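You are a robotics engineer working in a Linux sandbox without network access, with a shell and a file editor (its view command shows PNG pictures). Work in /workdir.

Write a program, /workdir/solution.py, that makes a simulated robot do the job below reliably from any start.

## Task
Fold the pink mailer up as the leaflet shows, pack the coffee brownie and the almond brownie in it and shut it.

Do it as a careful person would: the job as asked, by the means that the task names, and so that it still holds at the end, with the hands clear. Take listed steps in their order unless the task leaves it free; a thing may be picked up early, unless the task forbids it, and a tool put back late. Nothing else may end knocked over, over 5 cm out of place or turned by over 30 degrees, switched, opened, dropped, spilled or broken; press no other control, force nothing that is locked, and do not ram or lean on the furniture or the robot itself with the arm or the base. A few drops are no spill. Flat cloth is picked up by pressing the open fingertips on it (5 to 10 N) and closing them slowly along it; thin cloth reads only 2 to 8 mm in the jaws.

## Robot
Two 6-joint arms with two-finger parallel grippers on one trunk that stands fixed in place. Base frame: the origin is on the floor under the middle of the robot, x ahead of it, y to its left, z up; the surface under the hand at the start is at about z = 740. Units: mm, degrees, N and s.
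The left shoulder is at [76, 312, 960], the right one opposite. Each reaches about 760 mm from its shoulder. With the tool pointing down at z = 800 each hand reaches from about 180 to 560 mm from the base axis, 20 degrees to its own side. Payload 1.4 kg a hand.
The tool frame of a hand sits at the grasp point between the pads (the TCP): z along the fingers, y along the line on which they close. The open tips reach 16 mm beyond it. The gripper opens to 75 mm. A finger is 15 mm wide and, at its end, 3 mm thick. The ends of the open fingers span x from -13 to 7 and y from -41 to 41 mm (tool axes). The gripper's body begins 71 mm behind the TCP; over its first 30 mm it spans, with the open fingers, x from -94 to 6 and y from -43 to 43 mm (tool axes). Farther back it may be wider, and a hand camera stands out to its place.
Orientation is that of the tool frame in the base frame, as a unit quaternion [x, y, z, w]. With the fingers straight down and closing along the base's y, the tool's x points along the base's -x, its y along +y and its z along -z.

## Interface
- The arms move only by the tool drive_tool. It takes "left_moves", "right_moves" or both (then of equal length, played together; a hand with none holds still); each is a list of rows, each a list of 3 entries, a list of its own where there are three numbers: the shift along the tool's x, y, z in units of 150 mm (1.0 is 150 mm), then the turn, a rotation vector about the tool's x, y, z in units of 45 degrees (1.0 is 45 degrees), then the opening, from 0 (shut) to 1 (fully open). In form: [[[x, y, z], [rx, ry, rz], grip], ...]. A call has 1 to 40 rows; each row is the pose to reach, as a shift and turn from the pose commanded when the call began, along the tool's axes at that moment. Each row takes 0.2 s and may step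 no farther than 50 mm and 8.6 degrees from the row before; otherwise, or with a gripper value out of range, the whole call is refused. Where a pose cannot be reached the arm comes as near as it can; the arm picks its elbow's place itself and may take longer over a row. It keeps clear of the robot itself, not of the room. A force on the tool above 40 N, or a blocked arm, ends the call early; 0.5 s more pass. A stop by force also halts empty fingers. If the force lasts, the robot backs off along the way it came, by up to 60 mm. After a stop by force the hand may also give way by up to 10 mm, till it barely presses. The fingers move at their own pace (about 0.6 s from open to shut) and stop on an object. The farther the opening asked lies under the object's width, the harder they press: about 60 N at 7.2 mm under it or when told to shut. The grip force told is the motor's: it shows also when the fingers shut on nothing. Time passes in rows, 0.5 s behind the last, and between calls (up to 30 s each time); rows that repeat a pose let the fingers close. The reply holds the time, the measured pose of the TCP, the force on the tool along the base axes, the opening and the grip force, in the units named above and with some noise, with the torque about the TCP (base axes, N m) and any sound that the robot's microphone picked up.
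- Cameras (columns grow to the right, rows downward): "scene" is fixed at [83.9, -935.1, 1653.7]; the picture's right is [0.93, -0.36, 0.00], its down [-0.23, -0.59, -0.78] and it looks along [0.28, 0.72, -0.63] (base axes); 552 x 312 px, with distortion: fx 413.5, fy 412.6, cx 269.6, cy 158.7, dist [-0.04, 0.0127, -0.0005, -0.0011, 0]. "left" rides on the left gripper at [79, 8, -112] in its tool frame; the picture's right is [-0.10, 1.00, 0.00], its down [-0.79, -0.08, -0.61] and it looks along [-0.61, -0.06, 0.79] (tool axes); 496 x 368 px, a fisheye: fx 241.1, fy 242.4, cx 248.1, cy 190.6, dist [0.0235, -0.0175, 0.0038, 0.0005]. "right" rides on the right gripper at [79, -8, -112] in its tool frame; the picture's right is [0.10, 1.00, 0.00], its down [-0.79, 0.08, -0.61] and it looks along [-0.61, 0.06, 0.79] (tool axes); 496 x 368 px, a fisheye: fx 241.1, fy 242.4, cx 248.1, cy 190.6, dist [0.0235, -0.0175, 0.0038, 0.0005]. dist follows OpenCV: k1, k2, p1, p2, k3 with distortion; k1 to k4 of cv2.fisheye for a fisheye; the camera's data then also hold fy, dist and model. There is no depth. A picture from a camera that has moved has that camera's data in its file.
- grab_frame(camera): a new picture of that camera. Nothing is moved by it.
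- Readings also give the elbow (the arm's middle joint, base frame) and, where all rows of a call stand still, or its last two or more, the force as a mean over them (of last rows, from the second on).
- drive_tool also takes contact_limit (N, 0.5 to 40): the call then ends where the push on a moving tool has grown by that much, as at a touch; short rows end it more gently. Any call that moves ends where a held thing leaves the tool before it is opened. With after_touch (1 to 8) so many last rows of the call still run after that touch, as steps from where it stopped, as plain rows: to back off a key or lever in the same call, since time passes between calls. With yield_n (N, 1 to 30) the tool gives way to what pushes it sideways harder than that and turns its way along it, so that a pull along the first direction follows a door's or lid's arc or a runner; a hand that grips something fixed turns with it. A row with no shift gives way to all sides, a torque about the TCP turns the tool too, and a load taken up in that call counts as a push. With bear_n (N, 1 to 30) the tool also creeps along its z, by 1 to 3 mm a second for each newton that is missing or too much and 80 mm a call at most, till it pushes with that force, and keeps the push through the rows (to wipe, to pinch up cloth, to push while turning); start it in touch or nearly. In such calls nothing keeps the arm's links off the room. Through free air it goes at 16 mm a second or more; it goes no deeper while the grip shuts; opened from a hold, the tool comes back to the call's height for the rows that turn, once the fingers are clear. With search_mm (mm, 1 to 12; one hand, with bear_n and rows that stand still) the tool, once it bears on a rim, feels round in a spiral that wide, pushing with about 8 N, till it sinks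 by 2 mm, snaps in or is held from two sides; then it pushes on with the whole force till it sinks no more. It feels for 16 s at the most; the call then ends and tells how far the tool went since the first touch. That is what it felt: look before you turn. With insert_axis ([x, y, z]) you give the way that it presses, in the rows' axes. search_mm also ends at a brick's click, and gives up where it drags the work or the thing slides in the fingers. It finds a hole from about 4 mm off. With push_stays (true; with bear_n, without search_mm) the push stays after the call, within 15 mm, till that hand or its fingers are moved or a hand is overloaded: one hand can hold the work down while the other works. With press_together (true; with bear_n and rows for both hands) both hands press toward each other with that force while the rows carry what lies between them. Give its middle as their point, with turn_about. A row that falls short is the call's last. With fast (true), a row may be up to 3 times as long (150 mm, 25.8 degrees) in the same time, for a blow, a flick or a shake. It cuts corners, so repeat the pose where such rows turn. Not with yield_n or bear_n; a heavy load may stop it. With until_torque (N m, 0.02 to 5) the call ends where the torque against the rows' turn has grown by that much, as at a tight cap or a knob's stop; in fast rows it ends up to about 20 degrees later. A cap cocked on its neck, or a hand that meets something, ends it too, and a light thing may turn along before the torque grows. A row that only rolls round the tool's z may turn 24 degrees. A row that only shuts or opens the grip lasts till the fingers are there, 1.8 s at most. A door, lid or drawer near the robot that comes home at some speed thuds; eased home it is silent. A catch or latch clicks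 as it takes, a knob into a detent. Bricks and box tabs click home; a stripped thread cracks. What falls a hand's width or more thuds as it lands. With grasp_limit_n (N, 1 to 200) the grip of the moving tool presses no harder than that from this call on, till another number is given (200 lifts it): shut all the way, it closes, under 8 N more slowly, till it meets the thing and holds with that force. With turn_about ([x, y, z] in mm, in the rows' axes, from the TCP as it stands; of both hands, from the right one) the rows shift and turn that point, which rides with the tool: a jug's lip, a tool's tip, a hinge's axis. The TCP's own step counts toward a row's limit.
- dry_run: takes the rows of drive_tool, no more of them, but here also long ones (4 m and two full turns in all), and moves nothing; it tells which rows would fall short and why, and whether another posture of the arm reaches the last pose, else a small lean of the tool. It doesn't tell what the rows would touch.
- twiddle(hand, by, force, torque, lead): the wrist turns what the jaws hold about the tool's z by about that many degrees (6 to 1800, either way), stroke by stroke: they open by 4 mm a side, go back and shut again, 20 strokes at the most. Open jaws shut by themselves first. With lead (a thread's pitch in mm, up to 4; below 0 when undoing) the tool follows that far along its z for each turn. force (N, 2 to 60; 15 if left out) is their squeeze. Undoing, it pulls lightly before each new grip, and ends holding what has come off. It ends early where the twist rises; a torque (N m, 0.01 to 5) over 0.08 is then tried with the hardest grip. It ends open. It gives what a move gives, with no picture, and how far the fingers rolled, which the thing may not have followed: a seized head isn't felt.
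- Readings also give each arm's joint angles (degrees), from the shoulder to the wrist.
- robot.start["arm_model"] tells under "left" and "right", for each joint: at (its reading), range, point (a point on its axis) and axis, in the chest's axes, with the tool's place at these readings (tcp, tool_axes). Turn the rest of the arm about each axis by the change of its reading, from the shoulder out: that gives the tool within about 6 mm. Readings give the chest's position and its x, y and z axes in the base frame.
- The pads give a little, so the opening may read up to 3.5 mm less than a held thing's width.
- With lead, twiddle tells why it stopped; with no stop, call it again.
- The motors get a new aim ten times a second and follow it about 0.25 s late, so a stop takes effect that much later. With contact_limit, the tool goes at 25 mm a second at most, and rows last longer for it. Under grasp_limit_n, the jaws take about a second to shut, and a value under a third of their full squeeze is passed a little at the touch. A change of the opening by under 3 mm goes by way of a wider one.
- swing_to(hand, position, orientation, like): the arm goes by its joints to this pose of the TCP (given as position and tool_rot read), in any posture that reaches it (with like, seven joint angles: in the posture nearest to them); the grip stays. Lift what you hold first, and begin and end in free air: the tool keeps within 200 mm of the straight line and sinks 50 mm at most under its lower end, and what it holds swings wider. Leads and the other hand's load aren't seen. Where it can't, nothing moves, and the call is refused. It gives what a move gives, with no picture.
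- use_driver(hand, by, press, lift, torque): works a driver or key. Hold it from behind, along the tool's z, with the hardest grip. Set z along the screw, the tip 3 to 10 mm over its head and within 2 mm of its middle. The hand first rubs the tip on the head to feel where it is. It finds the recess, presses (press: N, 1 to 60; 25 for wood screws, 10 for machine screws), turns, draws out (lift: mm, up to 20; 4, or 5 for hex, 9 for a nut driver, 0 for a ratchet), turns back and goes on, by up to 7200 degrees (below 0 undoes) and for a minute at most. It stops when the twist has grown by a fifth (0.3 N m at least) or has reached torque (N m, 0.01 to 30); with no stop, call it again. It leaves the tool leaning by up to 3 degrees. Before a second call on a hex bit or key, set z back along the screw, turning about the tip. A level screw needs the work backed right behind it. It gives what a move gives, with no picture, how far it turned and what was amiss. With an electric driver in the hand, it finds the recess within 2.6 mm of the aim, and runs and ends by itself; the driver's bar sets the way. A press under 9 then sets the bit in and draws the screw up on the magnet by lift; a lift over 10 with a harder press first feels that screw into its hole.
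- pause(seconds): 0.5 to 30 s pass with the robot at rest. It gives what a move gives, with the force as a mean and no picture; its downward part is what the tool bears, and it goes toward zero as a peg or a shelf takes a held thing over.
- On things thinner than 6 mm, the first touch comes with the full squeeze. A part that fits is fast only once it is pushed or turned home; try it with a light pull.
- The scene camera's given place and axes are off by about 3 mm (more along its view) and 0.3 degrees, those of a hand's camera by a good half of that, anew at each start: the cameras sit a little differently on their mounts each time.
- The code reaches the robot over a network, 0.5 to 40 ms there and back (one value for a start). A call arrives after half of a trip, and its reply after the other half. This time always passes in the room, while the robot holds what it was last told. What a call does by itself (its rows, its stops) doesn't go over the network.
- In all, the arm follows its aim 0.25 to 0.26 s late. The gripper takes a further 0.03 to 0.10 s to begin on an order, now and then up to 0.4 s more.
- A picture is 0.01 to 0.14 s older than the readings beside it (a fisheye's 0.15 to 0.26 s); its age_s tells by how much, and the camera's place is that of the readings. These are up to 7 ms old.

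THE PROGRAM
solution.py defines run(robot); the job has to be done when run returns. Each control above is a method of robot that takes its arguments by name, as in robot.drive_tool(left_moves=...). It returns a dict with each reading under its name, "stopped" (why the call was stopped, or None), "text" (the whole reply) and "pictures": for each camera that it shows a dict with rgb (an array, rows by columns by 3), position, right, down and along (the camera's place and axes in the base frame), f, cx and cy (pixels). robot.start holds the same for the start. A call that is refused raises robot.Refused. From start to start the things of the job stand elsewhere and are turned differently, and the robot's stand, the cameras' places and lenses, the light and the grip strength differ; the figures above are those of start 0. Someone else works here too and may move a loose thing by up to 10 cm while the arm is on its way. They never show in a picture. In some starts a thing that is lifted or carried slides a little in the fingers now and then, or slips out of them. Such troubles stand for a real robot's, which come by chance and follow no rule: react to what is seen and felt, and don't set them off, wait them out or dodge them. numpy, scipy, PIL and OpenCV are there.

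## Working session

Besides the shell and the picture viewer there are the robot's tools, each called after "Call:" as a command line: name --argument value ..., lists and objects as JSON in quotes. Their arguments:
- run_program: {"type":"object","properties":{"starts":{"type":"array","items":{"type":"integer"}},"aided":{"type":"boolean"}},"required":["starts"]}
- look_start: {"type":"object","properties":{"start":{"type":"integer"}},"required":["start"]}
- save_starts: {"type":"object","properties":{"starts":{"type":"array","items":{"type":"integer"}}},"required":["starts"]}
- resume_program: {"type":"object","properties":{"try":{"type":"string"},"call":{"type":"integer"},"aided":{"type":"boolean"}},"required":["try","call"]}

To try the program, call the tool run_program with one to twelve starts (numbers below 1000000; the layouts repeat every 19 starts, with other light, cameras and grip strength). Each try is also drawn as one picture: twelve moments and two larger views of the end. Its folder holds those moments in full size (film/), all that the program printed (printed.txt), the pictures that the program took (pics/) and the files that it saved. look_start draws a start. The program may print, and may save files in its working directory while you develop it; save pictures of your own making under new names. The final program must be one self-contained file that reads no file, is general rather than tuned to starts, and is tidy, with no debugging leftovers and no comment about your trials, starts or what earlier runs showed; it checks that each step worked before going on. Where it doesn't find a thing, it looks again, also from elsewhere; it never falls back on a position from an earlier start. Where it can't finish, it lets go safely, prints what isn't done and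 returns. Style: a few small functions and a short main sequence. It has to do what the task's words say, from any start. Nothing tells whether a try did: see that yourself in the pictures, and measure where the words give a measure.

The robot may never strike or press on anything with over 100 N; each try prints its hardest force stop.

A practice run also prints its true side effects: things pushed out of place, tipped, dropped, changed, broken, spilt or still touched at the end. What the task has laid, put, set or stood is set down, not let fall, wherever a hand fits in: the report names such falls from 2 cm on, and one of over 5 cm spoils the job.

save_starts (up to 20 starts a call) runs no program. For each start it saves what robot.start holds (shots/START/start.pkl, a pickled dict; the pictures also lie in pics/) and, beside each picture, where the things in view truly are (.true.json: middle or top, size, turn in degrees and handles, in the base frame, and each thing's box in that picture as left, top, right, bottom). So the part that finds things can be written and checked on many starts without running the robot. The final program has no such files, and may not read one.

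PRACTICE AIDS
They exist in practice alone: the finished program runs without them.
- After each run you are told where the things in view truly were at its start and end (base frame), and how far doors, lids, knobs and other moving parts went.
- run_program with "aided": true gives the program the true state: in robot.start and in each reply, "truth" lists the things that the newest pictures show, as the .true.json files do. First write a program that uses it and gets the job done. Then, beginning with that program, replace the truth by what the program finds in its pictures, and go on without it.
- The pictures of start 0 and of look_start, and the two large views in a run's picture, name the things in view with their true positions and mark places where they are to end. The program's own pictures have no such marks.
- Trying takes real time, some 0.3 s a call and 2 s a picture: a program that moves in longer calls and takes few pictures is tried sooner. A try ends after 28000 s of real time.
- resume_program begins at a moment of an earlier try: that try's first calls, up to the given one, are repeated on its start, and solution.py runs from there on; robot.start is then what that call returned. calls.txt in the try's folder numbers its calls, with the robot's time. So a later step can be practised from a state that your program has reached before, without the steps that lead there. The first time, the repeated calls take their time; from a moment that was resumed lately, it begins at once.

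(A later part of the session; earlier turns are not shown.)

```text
truly, parts that move: pink mailer right front ear turns from 90 (shut) to 0 (open) degrees: -0 at the start, -6.1 to 172 on the way, 89.6 at the end; pink mailer right outer wall turns from 90 (shut) to 0 (open) degrees: 0 at the start, -0.1 to 90.4 on the way, 89.6 at the end; pink mailer front wall turns from 90 (shut) to 0 (open) degrees: 0 at the start, 0 to 138 on the way, 91 at the end; pink mailer right wall top turns from 90 (shut) to 0 (open) degrees: 0 at the start, -1.9 to 95.1 on the way, 94.8 at the end; pink mailer right inner wall turns from 90 (shut) to 0 (open) degrees: 0 at the start, 0 to 111.2 on the way, 84.5 at the end; pink mailer right back ear turns from 90 (shut) to 0 (open) degrees: 0 at the start, -1.1 to 167.9 on the way, 89.5 at the end; pink mailer back wall turns from 90 (shut) to 0 (open) degrees: -0 at the start, -0 to 135.2 on the way, 85.4 at the end; pink mailer left front ear turns from 90 (shut) to 0 (open) degrees: -0 at the start, -6.1 to 159.2 on the way, 89.6 at the end
Bumped('stopped in row 19 (left hand): the arm was blocked; the commanded pose is now the measured one')

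start 6: the program ran to its end; ended at 1156 s after 585 calls; force stops 1, the hardest at 40 N; side effects: none; picture: runs/052_start6/film.png
truly, at the start (base frame, mm): pink mailer middle [459.0, 5.0, 741.0], turned -90.0 degrees; coffee brownie middle [455.0, 380.0, 750.0], turned -159.0 degrees; pink mailer inside top [463.0, 5.0, 743.0], turned -90.0 degrees; almond brownie middle [607.0, -328.0, 750.0], turned -67.0 degrees; pink mailer left front ear middle [368.0, 128.0, 741.0], turned to -0.0 degrees (shut 90.0, open 0.0); pink mailer left inner wall middle [460.0, 204.0, 741.0], turned to 0.0 degrees (shut 90.0, open 0.0); pink mailer left wall top middle [460.0, 170.0, 741.0], turned to 0.0 degrees (shut 90.0, open 0.0); pink mailer left outer wall middle [459.0, 135.0, 741.0], turned to 0.0 degrees (shut 90.0, open 0.0); pink mailer front wall middle [366.0, 6.0, 741.0], turned to 0.0 degrees (shut 90.0, open 0.0); pink mailer left back ear middle [551.0, 127.0, 741.0], turned to 0.0 degrees (shut 90.0, open 0.0); pink mailer back wall middle [552.0, 5.0, 741.0], turned to -0.0 degrees (shut 90.0, open 0.0); pink mailer right front ear middle [366.0, -117.0, 741.0], turned to -0.0 degrees (shut 90.0, open 0.0); pink mailer left lid wing middle [645.0, 115.0, 741.0], turned to 0.0 degrees (shut 90.0, open 0.0); pink mailer right outer wall middle [458.0, -125.0, 741.0], turned to 0.0 degrees (shut 90.0, open 0.0); pink mailer right inner wall middle [458.0, -194.0, 741.0], turned to 0.0 degrees (shut 90.0, open 0.0); pink mailer lid middle [643.0, 4.0, 741.0], turned to -0.0 degrees (shut 90.0, open 0.0)
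truly, at the end (base frame, mm): pink mailer middle [443.0, -111.0, 803.0], turned -32.0 degrees; coffee brownie middle [435.0, -90.0, 803.0], turned 148.0 degrees; pink mailer inside top [444.0, -109.0, 799.0], turned -32.0 degrees; almond brownie middle [421.0, -77.0, 763.0], turned 148.0 degrees; pink mailer front wall middle [456.0, -90.0, 870.0], turned to 84.0 degrees (shut 90.0, open 0.0); pink mailer right front ear middle [539.0, -136.0, 843.0], turned to 89.5 degrees (shut 90.0, open 0.0); pink mailer left outer wall middle [375.0, -33.0, 806.0], turned to 89.6 degrees (shut 90.0, open 0.0); pink mailer right inner wall middle [538.0, -131.0, 806.0], turned to 95.9 degrees (shut 90.0, open 0.0); pink mailer right outer wall middle [543.0, -136.0, 806.0], turned to 89.5 degrees (shut 90.0, open 0.0); pink mailer left lid wing middle [433.0, 36.0, 782.0], turned to 94.3 degrees (shut 90.0, open 0.0); pink mailer left wall top middle [395.0, -7.0, 809.0], turned to 79.8 degrees (shut 90.0, open 0.0); pink mailer right wall top middle [557.0, -107.0, 809.0], turned to 83.4 degrees (shut 90.0, open 0.0); pink mailer tuck flap middle [553.0, 68.0, 786.0], turned to -2.1 degrees (shut 90.0, open 0.0); pink mailer back wall middle [463.0, -79.0, 741.0], turned to 84.3 degrees (shut 90.0, open 0.0); pink mailer lid middle [509.0, -4.0, 760.0], turned to 17.9 degrees (shut 90.0, open 0.0); pink mailer right lid wing middle [596.0, -62.0, 775.0], turned to 40.4 degrees (shut 90.0, open 0.0)
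truly, parts that move: pink mailer left front ear turns from 90 (shut) to 0 (open) degrees: -0 at the start, -11.9 to 169.8 on the way, 89.5 at the end; pink mailer left inner wall turns from 90 (shut) to 0 (open) degrees: 0 at the start, 0 to 109.8 on the way, 99.4 at the end; pink mailer left wall top turns from 90 (shut) to 0 (open) degrees: 0 at the start, -1.2 to 82.9 on the way, 79.8 at the end; pink mailer left outer wall turns from 90 (shut) to 0 (open) degrees: 0 at the start, -1.5 to 91.1 on the way, 89.6 at the end; pink mailer front wall turns from 90 (shut) to 0 (open) degrees: 0 at the start, -3 to 140.7 on the way, 84 at the end; pink mailer left back ear turns from 90 (shut) to 0 (open) degrees: 0 at the start, 0 to 166.1 on the way, 89.5 at the end; pink mailer back wall turns from 90 (shut) to 0 (open) degrees: -0 at the start, -0 to 130.7 on the way, 84.3 at the end; pink mailer right front ear turns from 90 (shut) to 0 (open) degrees: -0 at the start, -11.9 to 172 on the way, 89.5 at the end

start 8: the program ran to its end; ended at 970 s after 458 calls; force stops 0; side effects: none; picture: runs/052_start8/film.png
truly, at the start (base frame, mm): pink mailer middle [425.0, 100.0, 741.0], turned -96.0 degrees; coffee brownie middle [547.0, 496.0, 750.0], turned -178.0 degrees; pink mailer inside top [429.0, 99.0, 743.0], turned -96.0 degrees; almond brownie middle [453.0, -261.0, 750.0], turned 38.0 degrees; pink mailer left front ear middle [346.0, 231.0, 741.0], turned to -0.0 degrees (shut 90.0, open 0.0); pink mailer left inner wall middle [445.0, 298.0, 741.0], turned to 0.0 degrees (shut 90.0, open 0.0); pink mailer left wall top middle [442.0, 264.0, 741.0], turned to 0.0 degrees (shut 90.0, open 0.0); pink mailer right inner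 wall middle [404.0, -98.0, 741.0], turned to 0.0 degrees (shut 90.0, open 0.0); pink mailer left outer wall middle [438.0, 229.0, 741.0], turned to 0.0 degrees (shut 90.0, open 0.0); pink mailer right wall top middle [407.0, -64.0, 741.0], turned to 0.0 degrees (shut 90.0, open 0.0)
truly, at the end (base frame, mm): pink mailer left wall top middle [453.0, 84.0, 804.0], turned to 91.5 degrees (shut 90.0, open 0.0); pink mailer right wall top middle [456.0, -107.0, 805.0], turned to 87.3 degrees (shut 90.0, open 0.0); pink mailer left lid wing middle [454.0, 76.0, 779.0], turned to 89.0 degrees (shut 90.0, open 0.0); pink mailer left outer wall middle [453.0, 87.0, 773.0], turned to 89.6 degrees (shut 90.0, open 0.0); pink mailer left inner wall middle [453.0, 80.0, 773.0], turned to 87.9 degrees (shut 90.0, open 0.0); pink mailer right lid wing middle [456.0, -99.0, 779.0], turned to 87.9 degrees (shut 90.0, open 0.0); pink mailer right outer wall middle [456.0, -110.0, 773.0], turned to 89.6 degrees (shut 90.0, open 0.0); pink mailer right inner wall middle [455.0, -104.0, 774.0], turned to 93.1 degrees (shut 90.0, open 0.0); pink mailer lid middle [455.0, -12.0, 802.0], turned to 91.1 degrees (shut 90.0, open 0.0); pink mailer front wall middle [392.0, -12.0, 773.0], turned to 88.7 degrees (shut 90.0, open 0.0); pink mailer back wall middle [515.0, -11.0, 773.0], turned to 91.1 degrees (shut 90.0, open 0.0); leaflet middle [844.0, 140.0, 873.0], turned -91.0 degrees
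truly, parts that move: pink mailer left front ear turns from 90 (shut) to 0 (open) degrees: -0 at the start, -11 to 163.3 on the way, 89.5 at the end; pink mailer left inner wall turns from 90 (shut) to 0 (open) degrees: 0 at the start, 0 to 110.1 on the way, 87.9 at the end; pink mailer left wall top turns from 90 (shut) to 0 (open) degrees: 0 at the start, -5.2 to 92.7 on the way, 91.5 at the end; pink mailer right inner wall turns from 90 (shut) to 0 (open) degrees: 0 at the start, 0 to 138 on the way, 93.1 at the end; pink mailer left outer wall turns from 90 (shut) to 0 (open) degrees: 0 at the start, -1.5 to 90.5 on the way, 89.6 at the end; pink mailer right wall top turns from 90 (shut) to 0 (open) degrees: 0 at the start, -1.8 to 89.4 on the way, 87.3 at the end; pink mailer front wall turns from 90 (shut) to 0 (open) degrees: 0 at the start, 0 to 140.3 on the way, 88.7 at the end; pink mailer left back ear turns from 90 (shut) to 0 (open) degrees: 0 at the start, 0 to 160.7 on the way, 89.6 at the end

start 10: the program ran to its end; ended at 1070 s after 508 calls; force stops 0; side effects: none; picture: runs/052_start10/film.png
truly, at the start (base frame, mm): pink mailer middle [333.0, 102.0, 741.0], turned -88.0 degrees; coffee brownie middle [358.0, 381.0, 750.0], turned 171.0 degrees; pink mailer inside top [337.0, 102.0, 743.0], turned -88.0 degrees; almond brownie middle [562.0, -213.0, 750.0], turned 58.0 degrees; pink mailer left outer wall middle [329.0, 232.0, 741.0], turned to 0.0 degrees (shut 90.0, open 0.0); pink mailer left wall top middle [328.0, 267.0, 741.0], turned to 0.0 degrees (shut 90.0, open 0.0); pink mailer left inner wall middle [327.0, 301.0, 741.0], turned to 0.0 degrees (shut 90.0, open 0.0); pink mailer left front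 ear middle [237.0, 222.0, 741.0], turned to -0.0 degrees (shut 90.0, open 0.0); pink mailer left back ear middle [421.0, 227.0, 741.0], turned to 0.0 degrees (shut 90.0, open 0.0); pink mailer front wall middle [240.0, 99.0, 741.0], turned to 0.0 degrees (shut 90.0, open 0.0); pink mailer back wall middle [426.0, 105.0, 741.0], turned to -0.0 degrees (shut 90.0, open 0.0); pink mailer left lid wing middle [515.0, 218.0, 741.0], turned to 0.0 degrees (shut 90.0, open 0.0); pink mailer lid middle [517.0, 108.0, 741.0], turned to -0.0 degrees (shut 90.0, open 0.0); pink mailer right outer wall middle [337.0, -28.0, 741.0], turned to 0.0 degrees (shut 90.0, open 0.0); pink mailer right front ear middle [245.0, -23.0, 741.0], turned to -0.0 degrees (shut 90.0, open 0.0); pink mailer right back ear middle [428.0, -17.0, 741.0], turned to 0.0 degrees (shut 90.0, open 0.0)
truly, at the end (base frame, mm): pink mailer left wall top middle [445.0, 112.0, 805.0], turned to 80.8 degrees (shut 90.0, open 0.0); pink mailer right wall top middle [431.0, -78.0, 805.0], turned to 84.1 degrees (shut 90.0, open 0.0); pink mailer left front ear middle [408.0, 114.0, 774.0], turned to 89.5 degrees (shut 90.0, open 0.0); pink mailer left lid wing middle [446.0, 104.0, 779.0], turned to 89.0 degrees (shut 90.0, open 0.0); pink mailer left outer wall middle [445.0, 115.0, 773.0], turned to 89.6 degrees (shut 90.0, open 0.0); pink mailer left inner wall middle [445.0, 108.0, 775.0], turned to 98.4 degrees (shut 90.0, open 0.0); pink mailer right lid wing middle [432.0, -71.0, 779.0], turned to 88.7 degrees (shut 90.0, open 0.0); pink mailer right outer wall middle [430.0, -82.0, 773.0], turned to 89.6 degrees (shut 90.0, open 0.0); pink mailer right inner wall middle [431.0, -75.0, 774.0], turned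 to 95.6 degrees (shut 90.0, open 0.0); pink mailer lid middle [439.0, 17.0, 802.0], turned to 92.0 degrees (shut 90.0, open 0.0); pink mailer tuck flap middle [380.0, 21.0, 772.0], turned to 87.4 degrees (shut 90.0, open 0.0); pink mailer front wall middle [373.0, 22.0, 773.0], turned to 84.0 degrees (shut 90.0, open 0.0); pink mailer back wall middle [499.0, 12.0, 773.0], turned to 90.2 degrees (shut 90.0, open 0.0); leaflet middle [758.0, 115.0, 873.0], turned -87.0 degrees
truly, parts that move: pink mailer left outer wall turns from 90 (shut) to 0 (open) degrees: 0 at the start, -0.1 to 91.1 on the way, 89.6 at the end; pink mailer left wall top turns from 90 (shut) to 0 (open) degrees: 0 at the start, -1.8 to 81.4 on the way, 80.8 at the end; pink mailer left inner wall turns from 90 (shut) to 0 (open) degrees: 0 at the start, 0 to 120.6 on the way, 98.4 at the end; pink mailer left front ear turns from 90 (shut) to 0 (open) degrees: -0 at the start, -8.9 to 167.5 on the way, 89.5 at the end; pink mailer left back ear turns from 90 (shut) to 0 (open) degrees: 0 at the start, -1.3 to 161.5 on the way, 89.6 at the end; pink mailer front wall turns from 90 (shut) to 0 (open) degrees: 0 at the start, 0 to 139.4 on the way, 84 at the end; pink mailer back wall turns from 90 (shut) to 0 (open) degrees: -0 at the start, -0 to 136.5 on the way, 90.2 at the end; pink mailer left lid wing turns from 90 (shut) to 0 (open) degrees: 0 at the start, 0 to 91.5 on the way, 89 at the end

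start 11: the program ran to its end; ended at 772 s after 390 calls; force stops 2, the hardest at 42 N; side effects: none; picture: runs/052_start11/film.png
truly, at the start (base frame, mm): pink mailer middle [362.0, -17.0, 741.0], turned -96.0 degrees; coffee brownie middle [528.0, 272.0, 750.0], turned 90.0 degrees; pink mailer inside top [366.0, -17.0, 743.0], turned -96.0 degrees; almond brownie middle [318.0, -287.0, 750.0], turned -1.0 degrees; pink mailer left inner wall middle [382.0, 182.0, 741.0], turned to 0.0 degrees (shut 90.0, open 0.0); pink mailer left wall top middle [379.0, 147.0, 741.0], turned to 0.0 degrees (shut 90.0, open 0.0); pink mailer left outer wall middle [375.0, 113.0, 741.0], turned to 0.0 degrees (shut 90.0, open 0.0); pink mailer left front ear middle [283.0, 115.0, 741.0], turned to -0.0 degrees (shut 90.0, open 0.0); pink mailer left back ear middle [465.0, 96.0, 741.0], turned to 0.0 degrees (shut 90.0, open 0.0); pink mailer right front ear middle [258.0, -129.0, 741.0], turned to -0.0 degrees (shut 90.0, open 0.0); pink mailer right outer wall middle [348.0, -146.0, 741.0], turned to 0.0 degrees (shut 90.0, open 0.0); pink mailer left lid wing middle [557.0, 74.0, 741.0], turned to 0.0 degrees (shut 90.0, open 0.0); pink mailer right wall top middle [345.0, -181.0, 741.0], turned to 0.0 degrees (shut 90.0, open 0.0); pink mailer front wall middle [269.0, -7.0, 741.0], turned to 0.0 degrees (shut 90.0, open 0.0); pink mailer right inner wall middle [341.0, -215.0, 741.0], turned to 0.0 degrees (shut 90.0, open 0.0); pink mailer back wall middle [454.0, -26.0, 741.0], turned to -0.0 degrees (shut 90.0, open 0.0)
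truly, at the end (base frame, mm): pink mailer middle [365.0, -20.0, 741.0], turned -13.0 degrees; pink mailer inside top [365.0, -16.0, 743.0], turned -13.0 degrees; almond brownie middle [383.0, -440.0, 750.0], turned 0.0 degrees; pink mailer tuck flap middle [395.0, 111.0, 939.0], turned to 1.1 degrees (shut 90.0, open 0.0); pink mailer lid middle [388.0, 82.0, 857.0], turned to 1.1 degrees (shut 90.0, open 0.0); pink mailer right lid wing middle [496.0, 58.0, 858.0], turned to 0.9 degrees (shut 90.0, open 0.0); pink mailer left lid wing middle [281.0, 108.0, 857.0], turned to -1.2 degrees (shut 90.0, open 0.0); pink mailer right inner wall middle [473.0, -44.0, 809.0], turned to 65.6 degrees (shut 90.0, open 0.0); pink mailer right front ear middle [448.0, -83.0, 778.0], turned to 88.4 degrees (shut 90.0, open 0.0); pink mailer front wall middle [349.0, -87.0, 772.0], turned to 75.0 degrees (shut 90.0, open 0.0); pink mailer back wall middle [381.0, 51.0, 771.0], turned to 69.0 degrees (shut 90.0, open 0.0); pink mailer right outer wall middle [480.0, -46.0, 766.0], turned to 49.6 degrees (shut 90.0, open 0.0); pink mailer right back ear middle [469.0, 4.0, 780.0], turned to 86.3 degrees (shut 90.0, open 0.0); pink mailer left back ear middle [277.0, 49.0, 779.0], turned to 78.4 degrees (shut 90.0, open 0.0); pink mailer left front ear middle [262.0, -40.0, 778.0], turned to 88.6 degrees (shut 90.0, open 0.0); pink mailer left inner wall middle [195.0, 19.0, 805.0], turned to 27.8 degrees (shut 90.0, open 0.0)
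truly, parts that move: pink mailer left inner wall turns from 90 (shut) to 0 (open) degrees: 0 at the start, 0 to 58.2 on the way, 27.8 at the end; pink mailer left wall top turns from 90 (shut) to 0 (open) degrees: 0 at the start, -1.6 to 4.6 on the way, 1.3 at the end; pink mailer left outer wall turns from 90 (shut) to 0 (open) degrees: 0 at the start, -0.1 to 53.3 on the way, 31.1 at the end; pink mailer left front ear turns from 90 (shut) to 0 (open) degrees: -0 at the start, -9 to 172 on the way, 88.6 at the end; pink mailer left back ear turns from 90 (shut) to 0 (open) degrees: 0 at the start, -1.3 to 151.5 on the way, 78.4 at the end; pink mailer right front ear turns from 90 (shut) to 0 (open) degrees: -0 at the start, -9 to 172 on the way, 88.4 at the end; pink mailer right outer wall turns from 90 (shut) to 0 (open) degrees: 0 at the start, -0.1 to 90.5 on the way, 49.6 at the end; pink mailer left lid wing turns from 90 (shut) to 0 (open) degrees: 0 at the start, -1.2 to 0 on the way, -1.2 at the end
TypeError("can't multiply sequence by non-int of type 'numpy.bool'")

start 13: the program ran to its end; ended at 1430 s after 695 calls; force stops 1, the hardest at 40 N; side effects: none; picture: runs/052_start13/film.png
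truly, at the start (base frame, mm): pink mailer middle [454.0, 100.0, 741.0], turned -154.0 degrees; coffee brownie middle [322.0, 466.0, 750.0], turned 129.0 degrees; pink mailer inside top [456.0, 96.0, 743.0], turned -154.0 degrees; almond brownie middle [392.0, -272.0, 750.0], turned -20.0 degrees; pink mailer front wall middle [413.0, 183.0, 741.0], turned to 0.0 degrees (shut 90.0, open 0.0); pink mailer right inner wall middle [275.0, 12.0, 741.0], turned to 0.0 degrees (shut 90.0, open 0.0); pink mailer right wall top middle [306.0, 27.0, 741.0], turned to 0.0 degrees (shut 90.0, open 0.0); pink mailer right front ear middle [304.0, 128.0, 741.0], turned to -0.0 degrees (shut 90.0, open 0.0); pink mailer right back ear middle [385.0, -37.0, 741.0], turned to 0.0 degrees (shut 90.0, open 0.0); pink mailer right outer wall middle [337.0, 42.0, 741.0], turned to 0.0 degrees (shut 90.0, open 0.0); pink mailer left front ear middle [523.0, 236.0, 741.0], turned to -0.0 degrees (shut 90.0, open 0.0); pink mailer right lid wing middle [437.0, -115.0, 741.0], turned to 0.0 degrees (shut 90.0, open 0.0); pink mailer left outer wall middle [571.0, 157.0, 741.0], turned to 0.0 degrees (shut 90.0, open 0.0); pink mailer back wall middle [495.0, 16.0, 741.0], turned to -0.0 degrees (shut 90.0, open 0.0); pink mailer left wall top middle [602.0, 173.0, 741.0], turned to 0.0 degrees (shut 90.0, open 0.0); pink mailer lid middle [536.0, -66.0, 741.0], turned to -0.0 degrees (shut 90.0, open 0.0)
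truly, at the end (base frame, mm): pink mailer right wall top middle [448.0, -81.0, 805.0], turned to 80.8 degrees (shut 90.0, open 0.0); pink mailer left wall top middle [451.0, 110.0, 805.0], turned to 79.4 degrees (shut 90.0, open 0.0); pink mailer right front ear middle [411.0, -80.0, 774.0], turned to 89.5 degrees (shut 90.0, open 0.0); pink mailer left front ear middle [414.0, 110.0, 774.0], turned to 89.5 degrees (shut 90.0, open 0.0); pink mailer right lid wing middle [454.0, -73.0, 779.0], turned to 89.0 degrees (shut 90.0, open 0.0); pink mailer right outer wall middle [448.0, -84.0, 773.0], turned to 89.6 degrees (shut 90.0, open 0.0); pink mailer left lid wing middle [457.0, 102.0, 779.0], turned to 89.0 degrees (shut 90.0, open 0.0); pink mailer right inner wall middle [448.0, -77.0, 775.0], turned to 98.4 degrees (shut 90.0, open 0.0); pink mailer left outer wall middle [451.0, 113.0, 773.0], turned to 89.6 degrees (shut 90.0, open 0.0); pink mailer left inner wall middle [451.0, 106.0, 775.0], turned to 99.8 degrees (shut 90.0, open 0.0); pink mailer lid middle [456.0, 15.0, 802.0], turned to 96.4 degrees (shut 90.0, open 0.0); pink mailer tuck flap middle [393.0, 15.0, 772.0], turned to 82.5 degrees (shut 90.0, open 0.0); pink mailer front wall middle [385.0, 16.0, 773.0], turned to 83.8 degrees (shut 90.0, open 0.0); pink mailer back wall middle [513.0, 14.0, 773.0], turned to 85.8 degrees (shut 90.0, open 0.0); leaflet middle [818.0, 102.0, 873.0], turned -90.0 degrees
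truly, parts that move: pink mailer front wall turns from 90 (shut) to 0 (open) degrees: 0 at the start, -0.2 to 139.6 on the way, 83.8 at the end; pink mailer right inner wall turns from 90 (shut) to 0 (open) degrees: 0 at the start, -0.3 to 121.5 on the way, 98.4 at the end; pink mailer right wall top turns from 90 (shut) to 0 (open) degrees: 0 at the start, -1.5 to 82 on the way, 80.8 at the end; pink mailer right front ear turns from 90 (shut) to 0 (open) degrees: -0 at the start, -9.5 to 172 on the way, 89.5 at the end; pink mailer right back ear turns from 90 (shut) to 0 (open) degrees: 0 at the start, 0 to 170.4 on the way, 89.5 at the end; pink mailer right outer wall turns from 90 (shut) to 0 (open) degrees: 0 at the start, -4.3 to 90.6 on the way, 89.6 at the end; pink mailer left front ear turns from 90 (shut) to 0 (open) degrees: -0 at the start, -9.5 to 167.2 on the way, 89.5 at the end; pink mailer right lid wing turns from 90 (shut) to 0 (open) degrees: 0 at the start, 0 to 92.9 on the way, 89 at the end

start 14: the program ran to its end; ended at 1100 s after 540 calls; force stops 0; side effects: none; picture: runs/052_start14/film.png
truly, at the start (base frame, mm): pink mailer middle [475.0, 228.0, 741.0], turned 143.0 degrees; coffee brownie middle [444.0, 541.0, 750.0], turned 91.0 degrees; pink mailer inside top [472.0, 224.0, 743.0], turned 143.0 degrees; almond brownie middle [480.0, -241.0, 750.0], turned 124.0 degrees; pink mailer right inner wall middle [316.0, 348.0, 741.0], turned to 0.0 degrees (shut 90.0, open 0.0); pink mailer right wall top middle [343.0, 327.0, 741.0], turned to 0.0 degrees (shut 90.0, open 0.0); pink mailer right outer wall middle [371.0, 306.0, 741.0], turned to 0.0 degrees (shut 90.0, open 0.0); pink mailer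 right back ear middle [322.0, 228.0, 741.0], turned to 0.0 degrees (shut 90.0, open 0.0); pink mailer right front ear middle [433.0, 375.0, 741.0], turned to -0.0 degrees (shut 90.0, open 0.0); pink mailer right lid wing middle [275.0, 146.0, 741.0], turned to 0.0 degrees (shut 90.0, open 0.0); pink mailer back wall middle [419.0, 153.0, 741.0], turned to -0.0 degrees (shut 90.0, open 0.0); pink mailer front wall middle [531.0, 301.0, 741.0], turned to 0.0 degrees (shut 90.0, open 0.0); pink mailer lid middle [363.0, 80.0, 741.0], turned to 0.0 degrees (shut 90.0, open 0.0); pink mailer tuck flap middle [310.0, 11.0, 741.0], turned to -0.0 degrees (shut 90.0, open 0.0); pink mailer left outer wall middle [578.0, 149.0, 741.0], turned to 0.0 degrees (shut 90.0, open 0.0); pink mailer left back ear middle [517.0, 81.0, 741.0], turned to 0.0 degrees (shut 90.0, open 0.0)
truly, at the end (base frame, mm): pink mailer left wall top middle [438.0, 89.0, 805.0], turned to 80.4 degrees (shut 90.0, open 0.0); pink mailer right wall top middle [414.0, -100.0, 805.0], turned to 80.9 degrees (shut 90.0, open 0.0); pink mailer left lid wing middle [436.0, 82.0, 782.0], turned to 89.0 degrees (shut 90.0, open 0.0); pink mailer right lid wing middle [414.0, -92.0, 782.0], turned to 88.0 degrees (shut 90.0, open 0.0); pink mailer left front ear middle [401.0, 94.0, 774.0], turned to 89.6 degrees (shut 90.0, open 0.0); pink mailer left outer wall middle [438.0, 93.0, 773.0], turned to 89.6 degrees (shut 90.0, open 0.0); pink mailer left inner wall middle [438.0, 86.0, 775.0], turned to 98.9 degrees (shut 90.0, open 0.0); pink mailer right outer wall middle [414.0, -103.0, 773.0], turned to 89.7 degrees (shut 90.0, open 0.0); pink mailer right inner wall middle [415.0, -96.0, 775.0], turned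 to 99.3 degrees (shut 90.0, open 0.0); pink mailer lid middle [426.0, -5.0, 805.0], turned to 88.2 degrees (shut 90.0, open 0.0); pink mailer tuck flap middle [339.0, 6.0, 806.0], turned to -0.3 degrees (shut 90.0, open 0.0); pink mailer back wall middle [486.0, -13.0, 773.0], turned to 91.2 degrees (shut 90.0, open 0.0); pink mailer front wall middle [362.0, 3.0, 773.0], turned to 83.9 degrees (shut 90.0, open 0.0)
truly, parts that move: pink mailer right inner wall turns from 90 (shut) to 0 (open) degrees: 0 at the start, 0 to 136.3 on the way, 99.3 at the end; pink mailer right wall top turns from 90 (shut) to 0 (open) degrees: 0 at the start, -1.5 to 82.4 on the way, 80.9 at the end; pink mailer right outer wall turns from 90 (shut) to 0 (open) degrees: 0 at the start, -0.1 to 90.5 on the way, 89.7 at the end; pink mailer right back ear turns from 90 (shut) to 0 (open) degrees: 0 at the start, -0.7 to 172 on the way, 89.6 at the end; pink mailer right front ear turns from 90 (shut) to 0 (open) degrees: -0 at the start, -11.3 to 172 on the way, 89.6 at the end; pink mailer right lid wing turns from 90 (shut) to 0 (open) degrees: 0 at the start, -2.1 to 94.8 on the way, 88 at the end; pink mailer back wall turns from 90 (shut) to 0 (open) degrees: -0 at the start, -0.1 to 134.9 on the way, 91.2 at the end; pink mailer front wall turns from 90 (shut) to 0 (open) degrees: 0 at the start, 0 to 140.5 on the way, 83.9 at the end

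start 15: the program ran to its end; ended at 1060 s after 503 calls; force stops 0; side effects: none; picture: runs/052_start15/film.png
truly, at the start (base frame, mm): pink mailer middle [359.0, 0.0, 741.0], turned -55.0 degrees; coffee brownie middle [364.0, 326.0, 750.0], turned -106.0 degrees; pink mailer inside top [362.0, 2.0, 743.0], turned -55.0 degrees; almond brownie middle [550.0, -306.0, 750.0], turned -7.0 degrees; pink mailer left outer wall middle [284.0, 106.0, 741.0], turned to 0.0 degrees (shut 90.0, open 0.0); pink mailer left wall top middle [264.0, 135.0, 741.0], turned to 0.0 degrees (shut 90.0, open 0.0); pink mailer left back ear middle [364.0, 153.0, 741.0], turned to 0.0 degrees (shut 90.0, open 0.0); pink mailer left inner wall middle [245.0, 163.0, 741.0], turned to 0.0 degrees (shut 90.0, open 0.0); pink mailer left front ear middle [214.0, 47.0, 741.0], turned to -0.0 degrees (shut 90.0, open 0.0); pink mailer back wall middle [435.0, 53.0, 741.0], turned to -0.0 degrees (shut 90.0, open 0.0); pink mailer left lid wing middle [447.0, 197.0, 741.0], turned to 0.0 degrees (shut 90.0, open 0.0); pink mailer front wall middle [283.0, -54.0, 741.0], turned to 0.0 degrees (shut 90.0, open 0.0); pink mailer lid middle [510.0, 106.0, 741.0], turned to -0.0 degrees (shut 90.0, open 0.0); pink mailer right back ear middle [504.0, -48.0, 741.0], turned to 0.0 degrees (shut 90.0, open 0.0); pink mailer right outer wall middle [434.0, -107.0, 741.0], turned to 0.0 degrees (shut 90.0, open 0.0); pink mailer tuck flap middle [582.0, 156.0, 741.0], turned to -0.0 degrees (shut 90.0, open 0.0)
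truly, at the end (base frame, mm): pink mailer left wall top middle [442.0, 82.0, 804.0], turned to 90.6 degrees (shut 90.0, open 0.0); pink mailer right wall top middle [436.0, -109.0, 805.0], turned to 89.4 degrees (shut 90.0, open 0.0); pink mailer left front ear middle [405.0, 83.0, 774.0], turned to 89.5 degrees (shut 90.0, open 0.0); pink mailer left lid wing middle [443.0, 74.0, 779.0], turned to 89.0 degrees (shut 90.0, open 0.0); pink mailer right lid wing middle [438.0, -101.0, 779.0], turned to 89.0 degrees (shut 90.0, open 0.0); pink mailer left outer wall middle [442.0, 85.0, 773.0], turned to 89.6 degrees (shut 90.0, open 0.0); pink mailer right outer wall middle [436.0, -112.0, 773.0], turned to 89.6 degrees (shut 90.0, open 0.0); pink mailer left inner wall middle [442.0, 78.0, 773.0], turned to 88.7 degrees (shut 90.0, open 0.0); pink mailer right inner wall middle [436.0, -105.0, 774.0], turned to 90.0 degrees (shut 90.0, open 0.0); pink mailer lid middle [441.0, -13.0, 802.0], turned to 92.1 degrees (shut 90.0, open 0.0); pink mailer tuck flap middle [381.0, -12.0, 772.0], turned to 87.2 degrees (shut 90.0, open 0.0); pink mailer front wall middle [375.0, -11.0, 773.0], turned to 84.7 degrees (shut 90.0, open 0.0); pink mailer back wall middle [501.0, -15.0, 773.0], turned to 90.1 degrees (shut 90.0, open 0.0); leaflet middle [797.0, -48.0, 873.0], turned -93.0 degrees
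truly, parts that move: pink mailer left outer wall turns from 90 (shut) to 0 (open) degrees: 0 at the start, -0.1 to 90.7 on the way, 89.6 at the end; pink mailer left wall top turns from 90 (shut) to 0 (open) degrees: 0 at the start, -1.5 to 91.1 on the way, 90.6 at the end; pink mailer left back ear turns from 90 (shut) to 0 (open) degrees: 0 at the start, -1.4 to 162.1 on the way, 89.5 at the end; pink mailer left inner wall turns from 90 (shut) to 0 (open) degrees: 0 at the start, 0 to 110.2 on the way, 88.7 at the end; pink mailer left front ear turns from 90 (shut) to 0 (open) degrees: -0 at the start, -12.8 to 167.5 on the way, 89.5 at the end; pink mailer back wall turns from 90 (shut) to 0 (open) degrees: -0 at the start, -0 to 135.4 on the way, 90.1 at the end; pink mailer left lid wing turns from 90 (shut) to 0 (open) degrees: 0 at the start, 0 to 92.3 on the way, 89 at the end; pink mailer front wall turns from 90 (shut) to 0 (open) degrees: 0 at the start, 0 to 141.1 on the way, 84.7 at the end

start 17: the program ran to its end; ended at 984 s after 452 calls; force stops 1, the hardest at 40 N; side effects: none; picture: runs/052_start17/film.png
truly, at the start (base frame, mm): pink mailer middle [384.0, -31.0, 741.0], turned -90.0 degrees; coffee brownie middle [540.0, 257.0, 750.0], turned 69.0 degrees; pink mailer inside top [388.0, -31.0, 743.0], turned -90.0 degrees; almond brownie middle [364.0, -406.0, 750.0], turned -140.0 degrees; pink mailer right front ear middle [293.0, -154.0, 741.0], turned to -0.0 degrees (shut 90.0, open 0.0); pink mailer right outer wall middle [385.0, -161.0, 741.0], turned to 0.0 degrees (shut 90.0, open 0.0); pink mailer right wall top middle [385.0, -196.0, 741.0], turned to 0.0 degrees (shut 90.0, open 0.0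); pink mailer right inner wall middle [385.0, -231.0, 741.0], turned to 0.0 degrees (shut 90.0, open 0.0); pink mailer front wall middle [291.0, -32.0, 741.0], turned to 0.0 degrees (shut 90.0, open 0.0); pink mailer right back ear middle [476.0, -153.0, 741.0], turned to 0.0 degrees (shut 90.0, open 0.0); pink mailer back wall middle [477.0, -31.0, 741.0], turned to -0.0 degrees (shut 90.0, open 0.0); pink mailer left front ear middle [291.0, 90.0, 741.0], turned to -0.0 degrees (shut 90.0, open 0.0); pink mailer left outer wall middle [383.0, 99.0, 741.0], turned to 0.0 degrees (shut 90.0, open 0.0); pink mailer right lid wing middle [570.0, -141.0, 741.0], turned to 0.0 degrees (shut 90.0, open 0.0); pink mailer left inner wall middle [382.0, 168.0, 741.0], turned to 0.0 degrees (shut 90.0, open 0.0); pink mailer lid middle [568.0, -30.0, 741.0], turned to -0.0 degrees (shut 90.0, open 0.0)
truly, at the end (base frame, mm): pink mailer left wall top middle [460.0, 88.0, 805.0], turned to 83.4 degrees (shut 90.0, open 0.0); pink mailer right wall top middle [443.0, -102.0, 805.0], turned to 87.9 degrees (shut 90.0, open 0.0); pink mailer left lid wing middle [461.0, 80.0, 779.0], turned to 89.0 degrees (shut 90.0, open 0.0); pink mailer right lid wing middle [446.0, -94.0, 779.0], turned to 89.0 degrees (shut 90.0, open 0.0); pink mailer left outer wall middle [460.0, 91.0, 773.0], turned to 89.6 degrees (shut 90.0, open 0.0); pink mailer right outer wall middle [443.0, -105.0, 773.0], turned to 89.5 degrees (shut 90.0, open 0.0); pink mailer left inner wall middle [460.0, 84.0, 774.0], turned to 95.9 degrees (shut 90.0, open 0.0); pink mailer right inner wall middle [443.0, -98.0, 774.0], turned to 91.4 degrees (shut 90.0, open 0.0); pink mailer lid middle [453.0,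 -7.0, 802.0], turned to 92.5 degrees (shut 90.0, open 0.0); pink mailer front wall middle [389.0, -2.0, 773.0], turned to 86.7 degrees (shut 90.0, open 0.0); pink mailer back wall middle [513.0, -13.0, 773.0], turned to 89.7 degrees (shut 90.0, open 0.0); leaflet middle [791.0, 17.0, 873.0], turned -84.0 degrees
truly, parts that move: pink mailer right front ear turns from 90 (shut) to 0 (open) degrees: -0 at the start, -7.9 to 170.2 on the way, 89.5 at the end; pink mailer right outer wall turns from 90 (shut) to 0 (open) degrees: 0 at the start, -0.2 to 90.5 on the way, 89.5 at the end; pink mailer right wall top turns from 90 (shut) to 0 (open) degrees: 0 at the start, -1.5 to 90.5 on the way, 87.9 at the end; pink mailer right inner wall turns from 90 (shut) to 0 (open) degrees: 0 at the start, 0 to 107.8 on the way, 91.4 at the end; pink mailer front wall turns from 90 (shut) to 0 (open) degrees: 0 at the start, 0 to 138.9 on the way, 86.7 at the end; pink mailer right back ear turns from 90 (shut) to 0 (open) degrees: 0 at the start, -1.2 to 169.9 on the way, 89.5 at the end; pink mailer back wall turns from 90 (shut) to 0 (open) degrees: -0 at the start, -0 to 135.5 on the way, 89.7 at the end; pink mailer left front ear turns from 90 (shut) to 0 (open) degrees: -0 at the start, -7.9 to 165.8 on the way, 89.5 at the end

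start 18: the program ran to its end; ended at 1098 s after 540 calls; force stops 0; side effects: none; picture: runs/052_start18/film.png
truly, at the start (base frame, mm): pink mailer middle [282.0, -2.0, 741.0], turned -55.0 degrees; coffee brownie middle [220.0, 457.0, 750.0], turned 1.0 degrees; pink mailer inside top [286.0, 0.0, 743.0], turned -55.0 degrees; almond brownie middle [238.0, -272.0, 750.0], turned -27.0 degrees; pink mailer front wall middle [206.0, -55.0, 741.0], turned to 0.0 degrees (shut 90.0, open 0.0); pink mailer right front ear middle [277.0, -155.0, 741.0], turned to -0.0 degrees (shut 90.0, open 0.0); pink mailer right outer wall middle [357.0, -109.0, 741.0], turned to 0.0 degrees (shut 90.0, open 0.0); pink mailer back wall middle [359.0, 51.0, 741.0], turned to -0.0 degrees (shut 90.0, open 0.0); pink mailer right wall top middle [376.0, -138.0, 741.0], turned to 0.0 degrees (shut 90.0, open 0.0); pink mailer right back ear middle [428.0, -51.0, 741.0], turned to 0.0 degrees (shut 90.0, open 0.0); pink mailer left front ear middle [137.0, 46.0, 741.0], turned to -0.0 degrees (shut 90.0, open 0.0); pink mailer left outer wall middle [208.0, 104.0, 741.0], turned to 0.0 degrees (shut 90.0, open 0.0); pink mailer right inner wall middle [396.0, -166.0, 741.0], turned to 0.0 degrees (shut 90.0, open 0.0); pink mailer left wall top middle [188.0, 133.0, 741.0], turned to 0.0 degrees (shut 90.0, open 0.0); pink mailer left back ear middle [288.0, 150.0, 741.0], turned to 0.0 degrees (shut 90.0, open 0.0); pink mailer lid middle [434.0, 103.0, 741.0], turned to -0.0 degrees (shut 90.0, open 0.0)
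truly, at the end (base frame, mm): pink mailer left wall top middle [448.0, 101.0, 805.0], turned to 84.3 degrees (shut 90.0, open 0.0); pink mailer right wall top middle [439.0, -89.0, 805.0], turned to 82.2 degrees (shut 90.0, open 0.0); pink mailer left front ear middle [411.0, 103.0, 774.0], turned to 89.5 degrees (shut 90.0, open 0.0); pink mailer left lid wing middle [452.0, 93.0, 779.0], turned to 89.0 degrees (shut 90.0, open 0.0); pink mailer left outer wall middle [448.0, 104.0, 773.0], turned to 89.5 degrees (shut 90.0, open 0.0); pink mailer left inner wall middle [448.0, 97.0, 774.0], turned to 95.0 degrees (shut 90.0, open 0.0); pink mailer right lid wing middle [444.0, -82.0, 779.0], turned to 88.8 degrees (shut 90.0, open 0.0); pink mailer right outer wall middle [439.0, -93.0, 773.0], turned to 89.6 degrees (shut 90.0, open 0.0); pink mailer right inner wall middle [439.0, -86.0, 774.0], turned to 97.3 degrees (shut 90.0, open 0.0); pink mailer right front ear middle [402.0, -88.0, 774.0], turned to 89.5 degrees (shut 90.0, open 0.0); pink mailer lid middle [448.0, 6.0, 802.0], turned to 94.7 degrees (shut 90.0, open 0.0); pink mailer tuck flap middle [387.0, 8.0, 772.0], turned to 84.4 degrees (shut 90.0, open 0.0); pink mailer front wall middle [379.0, 9.0, 773.0], turned to 84.1 degrees (shut 90.0, open 0.0); pink mailer back wall middle [506.0, 3.0, 773.0], turned to 87.5 degrees (shut 90.0, open 0.0); leaflet middle [698.0, -25.0, 873.0], turned -88.0 degrees
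truly, parts that move: pink mailer front wall turns from 90 (shut) to 0 (open) degrees: 0 at the start, 0 to 140.3 on the way, 84.1 at the end; pink mailer right front ear turns from 90 (shut) to 0 (open) degrees: -0 at the start, -11.1 to 172 on the way, 89.5 at the end; pink mailer right outer wall turns from 90 (shut) to 0 (open) degrees: 0 at the start, -0.1 to 90.4 on the way, 89.6 at the end; pink mailer back wall turns from 90 (shut) to 0 (open) degrees: -0 at the start, -0 to 136 on the way, 87.5 at the end; pink mailer right wall top turns from 90 (shut) to 0 (open) degrees: 0 at the start, -1.4 to 83.8 on the way, 82.2 at the end; pink mailer right back ear turns from 90 (shut) to 0 (open) degrees: 0 at the start, -1.7 to 172 on the way, 89.5 at the end; pink mailer left front ear turns from 90 (shut) to 0 (open) degrees: -0 at the start, -11.1 to 172 on the way, 89.5 at the end; pink mailer left outer wall turns from 90 (shut) to 0 (open) degrees: 0 at the start, -0.1 to 90.9 on the way, 89.5 at the end
```

```bash
cd /workdir; for s in 1 11; do echo "=== $s"; tail -14 runs/052_start$s/log.txt | cut -c1-260; done; grep -c SUPERVISED runs/052*/log.txt; cat dev/sec.sh
```

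```text
=== 1
#190 slid 5/6:  | l tip(-99,-50,2) off(-2,0,-1) F(2,-3,-4) g0
#197 fit 0.98 0.1s true(431,5,-104) err(1.4,1.7,-0.1) 
#201 squeezed:  | r tip(119,55,-1) off(1,-2,-2) F(0,0,-17) g60
#202 roll 58: box=431,4,-104,0 cof=384,444,750,180 | r tip(118,62,-1) off(1,-3,-2) F(0,1,-13) g55
#205 opened:  | r tip(117,47,40) off(0,2,0) F(0,0,0) g64
#210 fit 0.98 0.2s true(432,4,-104) err(-0.1,2.1,-0.5) 
#217 back top: box=432,3,-104,0 | l tip(-18,-32,-2) off(-3,-4,-3) F(0,0,-16) g52 | r tip(81,65,56) off(6,1,4) F(-4,-3,-2) g0
#219 back free:  | l tip(-13,-20,66) off(1,8,6) F(0,-1,-1) g52 | r tip(211,115,99) off(-1,-1,1) F(0,0,0) g0
#225 fit 0.98 0.3s true(432,5,-103) err(-0.6,1.1,-0.3) Lid=-0[-7]
== checkpoint raise_back call 225 t=407.9
  #233 STOPPED stopped in row 30 (left hand): the force on the tool passed its limit at 40 N (the readings are from after the @ push_back:20<finish_back:1<bend:5
#240 fit 0.96 0.4s true(364,35,-139) err(2.1,0.5,-0.5) B=51
FAILED TypeError("can't multiply sequence by non-int of type 'numpy.bool'") @ locate:872<bend:1481<raise_back:1513<steps:1732
wall 658 sim 440.0
=== 11
#373 slid 21/44:  | l tip(58,280,0) off(-2,3,-3) F(2,-1,-4) g0 | r tip(42,27,3) off(-5,5,0) F(1,0,-5) g0
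#374 slid 25/44:  | l tip(77,307,0) off(-2,5,-3) F(2,-1,-4) g0 | r tip(49,47,3) off(2,-2,-2) F(0,0,-3) g0
#375 slid 29/44:  | l tip(97,329,3) off(-1,5,-1) F(2,-2,-5) g0 | r tip(48,60,2) off(1,-14,-1) F(0,3,-6) g0
#376 slid 33/44:  | l tip(115,348,5) off(0,1,2) F(2,-2,-6) g0 | r tip(46,93,2) off(0,-8,-1) F(0,4,-6) g0
#377 slid 37/44:  | l tip(135,368,7) off(2,-2,4) F(2,-2,-6) g0 | r tip(46,128,2) off(0,-1,-1) F(0,4,-5) g0
#378 slid 41/44:  | l tip(148,383,8) off(2,-3,5) F(3,-2,-7) g0 | r tip(45,151,2) off(-1,2,-1) F(0,4,-5) g0
#379 slid 45/44:  | r tip(45,154,3) off(-1,4,0) F(0,3,-4) g0
#380 slid 49/44:  | l tip(150,383,9) off(4,-3,6) F(3,-2,-7) g0
#381 slid 53/44: 
#382 slid 57/44:  | l tip(154,383,10) off(8,-3,7) F(3,-2,-7) g0 | r tip(45,153,3) off(-1,4,0) F(1,1,-4) g0
#383 slid 61/44: 
#390 fit 0.99 0.6s true(365,-19,-13) err(-2.3,0.8,-0.2) F=75[83] B=69[66] Lid=1[6] Rfe=88 Rbe=86 Ro=50 Rr=40 Ri=66 Lbe=78[84]
FAILED TypeError("can't multiply sequence by non-int of type 'numpy.bool'") @ locate:872<bring:945<raise_side:1553<raise_sides:1568<steps:1732
wall 1262 sim 772.4
runs/052_start1/log.txt:0
runs/052_start10/log.txt:1
runs/052_start11/log.txt:3
runs/052_start13/log.txt:2
runs/052_start14/log.txt:1
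runs/052_start15/log.txt:0
runs/052_start17/log.txt:2
runs/052_start18/log.txt:1
runs/052_start3/log.txt:2
runs/052_start4/log.txt:1
runs/052_start6/log.txt:2
runs/052_start8/log.txt:3
#!/bin/bash
# sec.sh run_start tag [width] [lines]: one section of a log
awk -v t="$2" '/^== checkpoint/{on=($3==t)} on' /workdir/runs/$1/log.txt | sed 's/; the commanded pose is now the measured one//; s/the held thing left the tool/unheld/' | cut -c1-${3:-200} | head -${4:-60}
```

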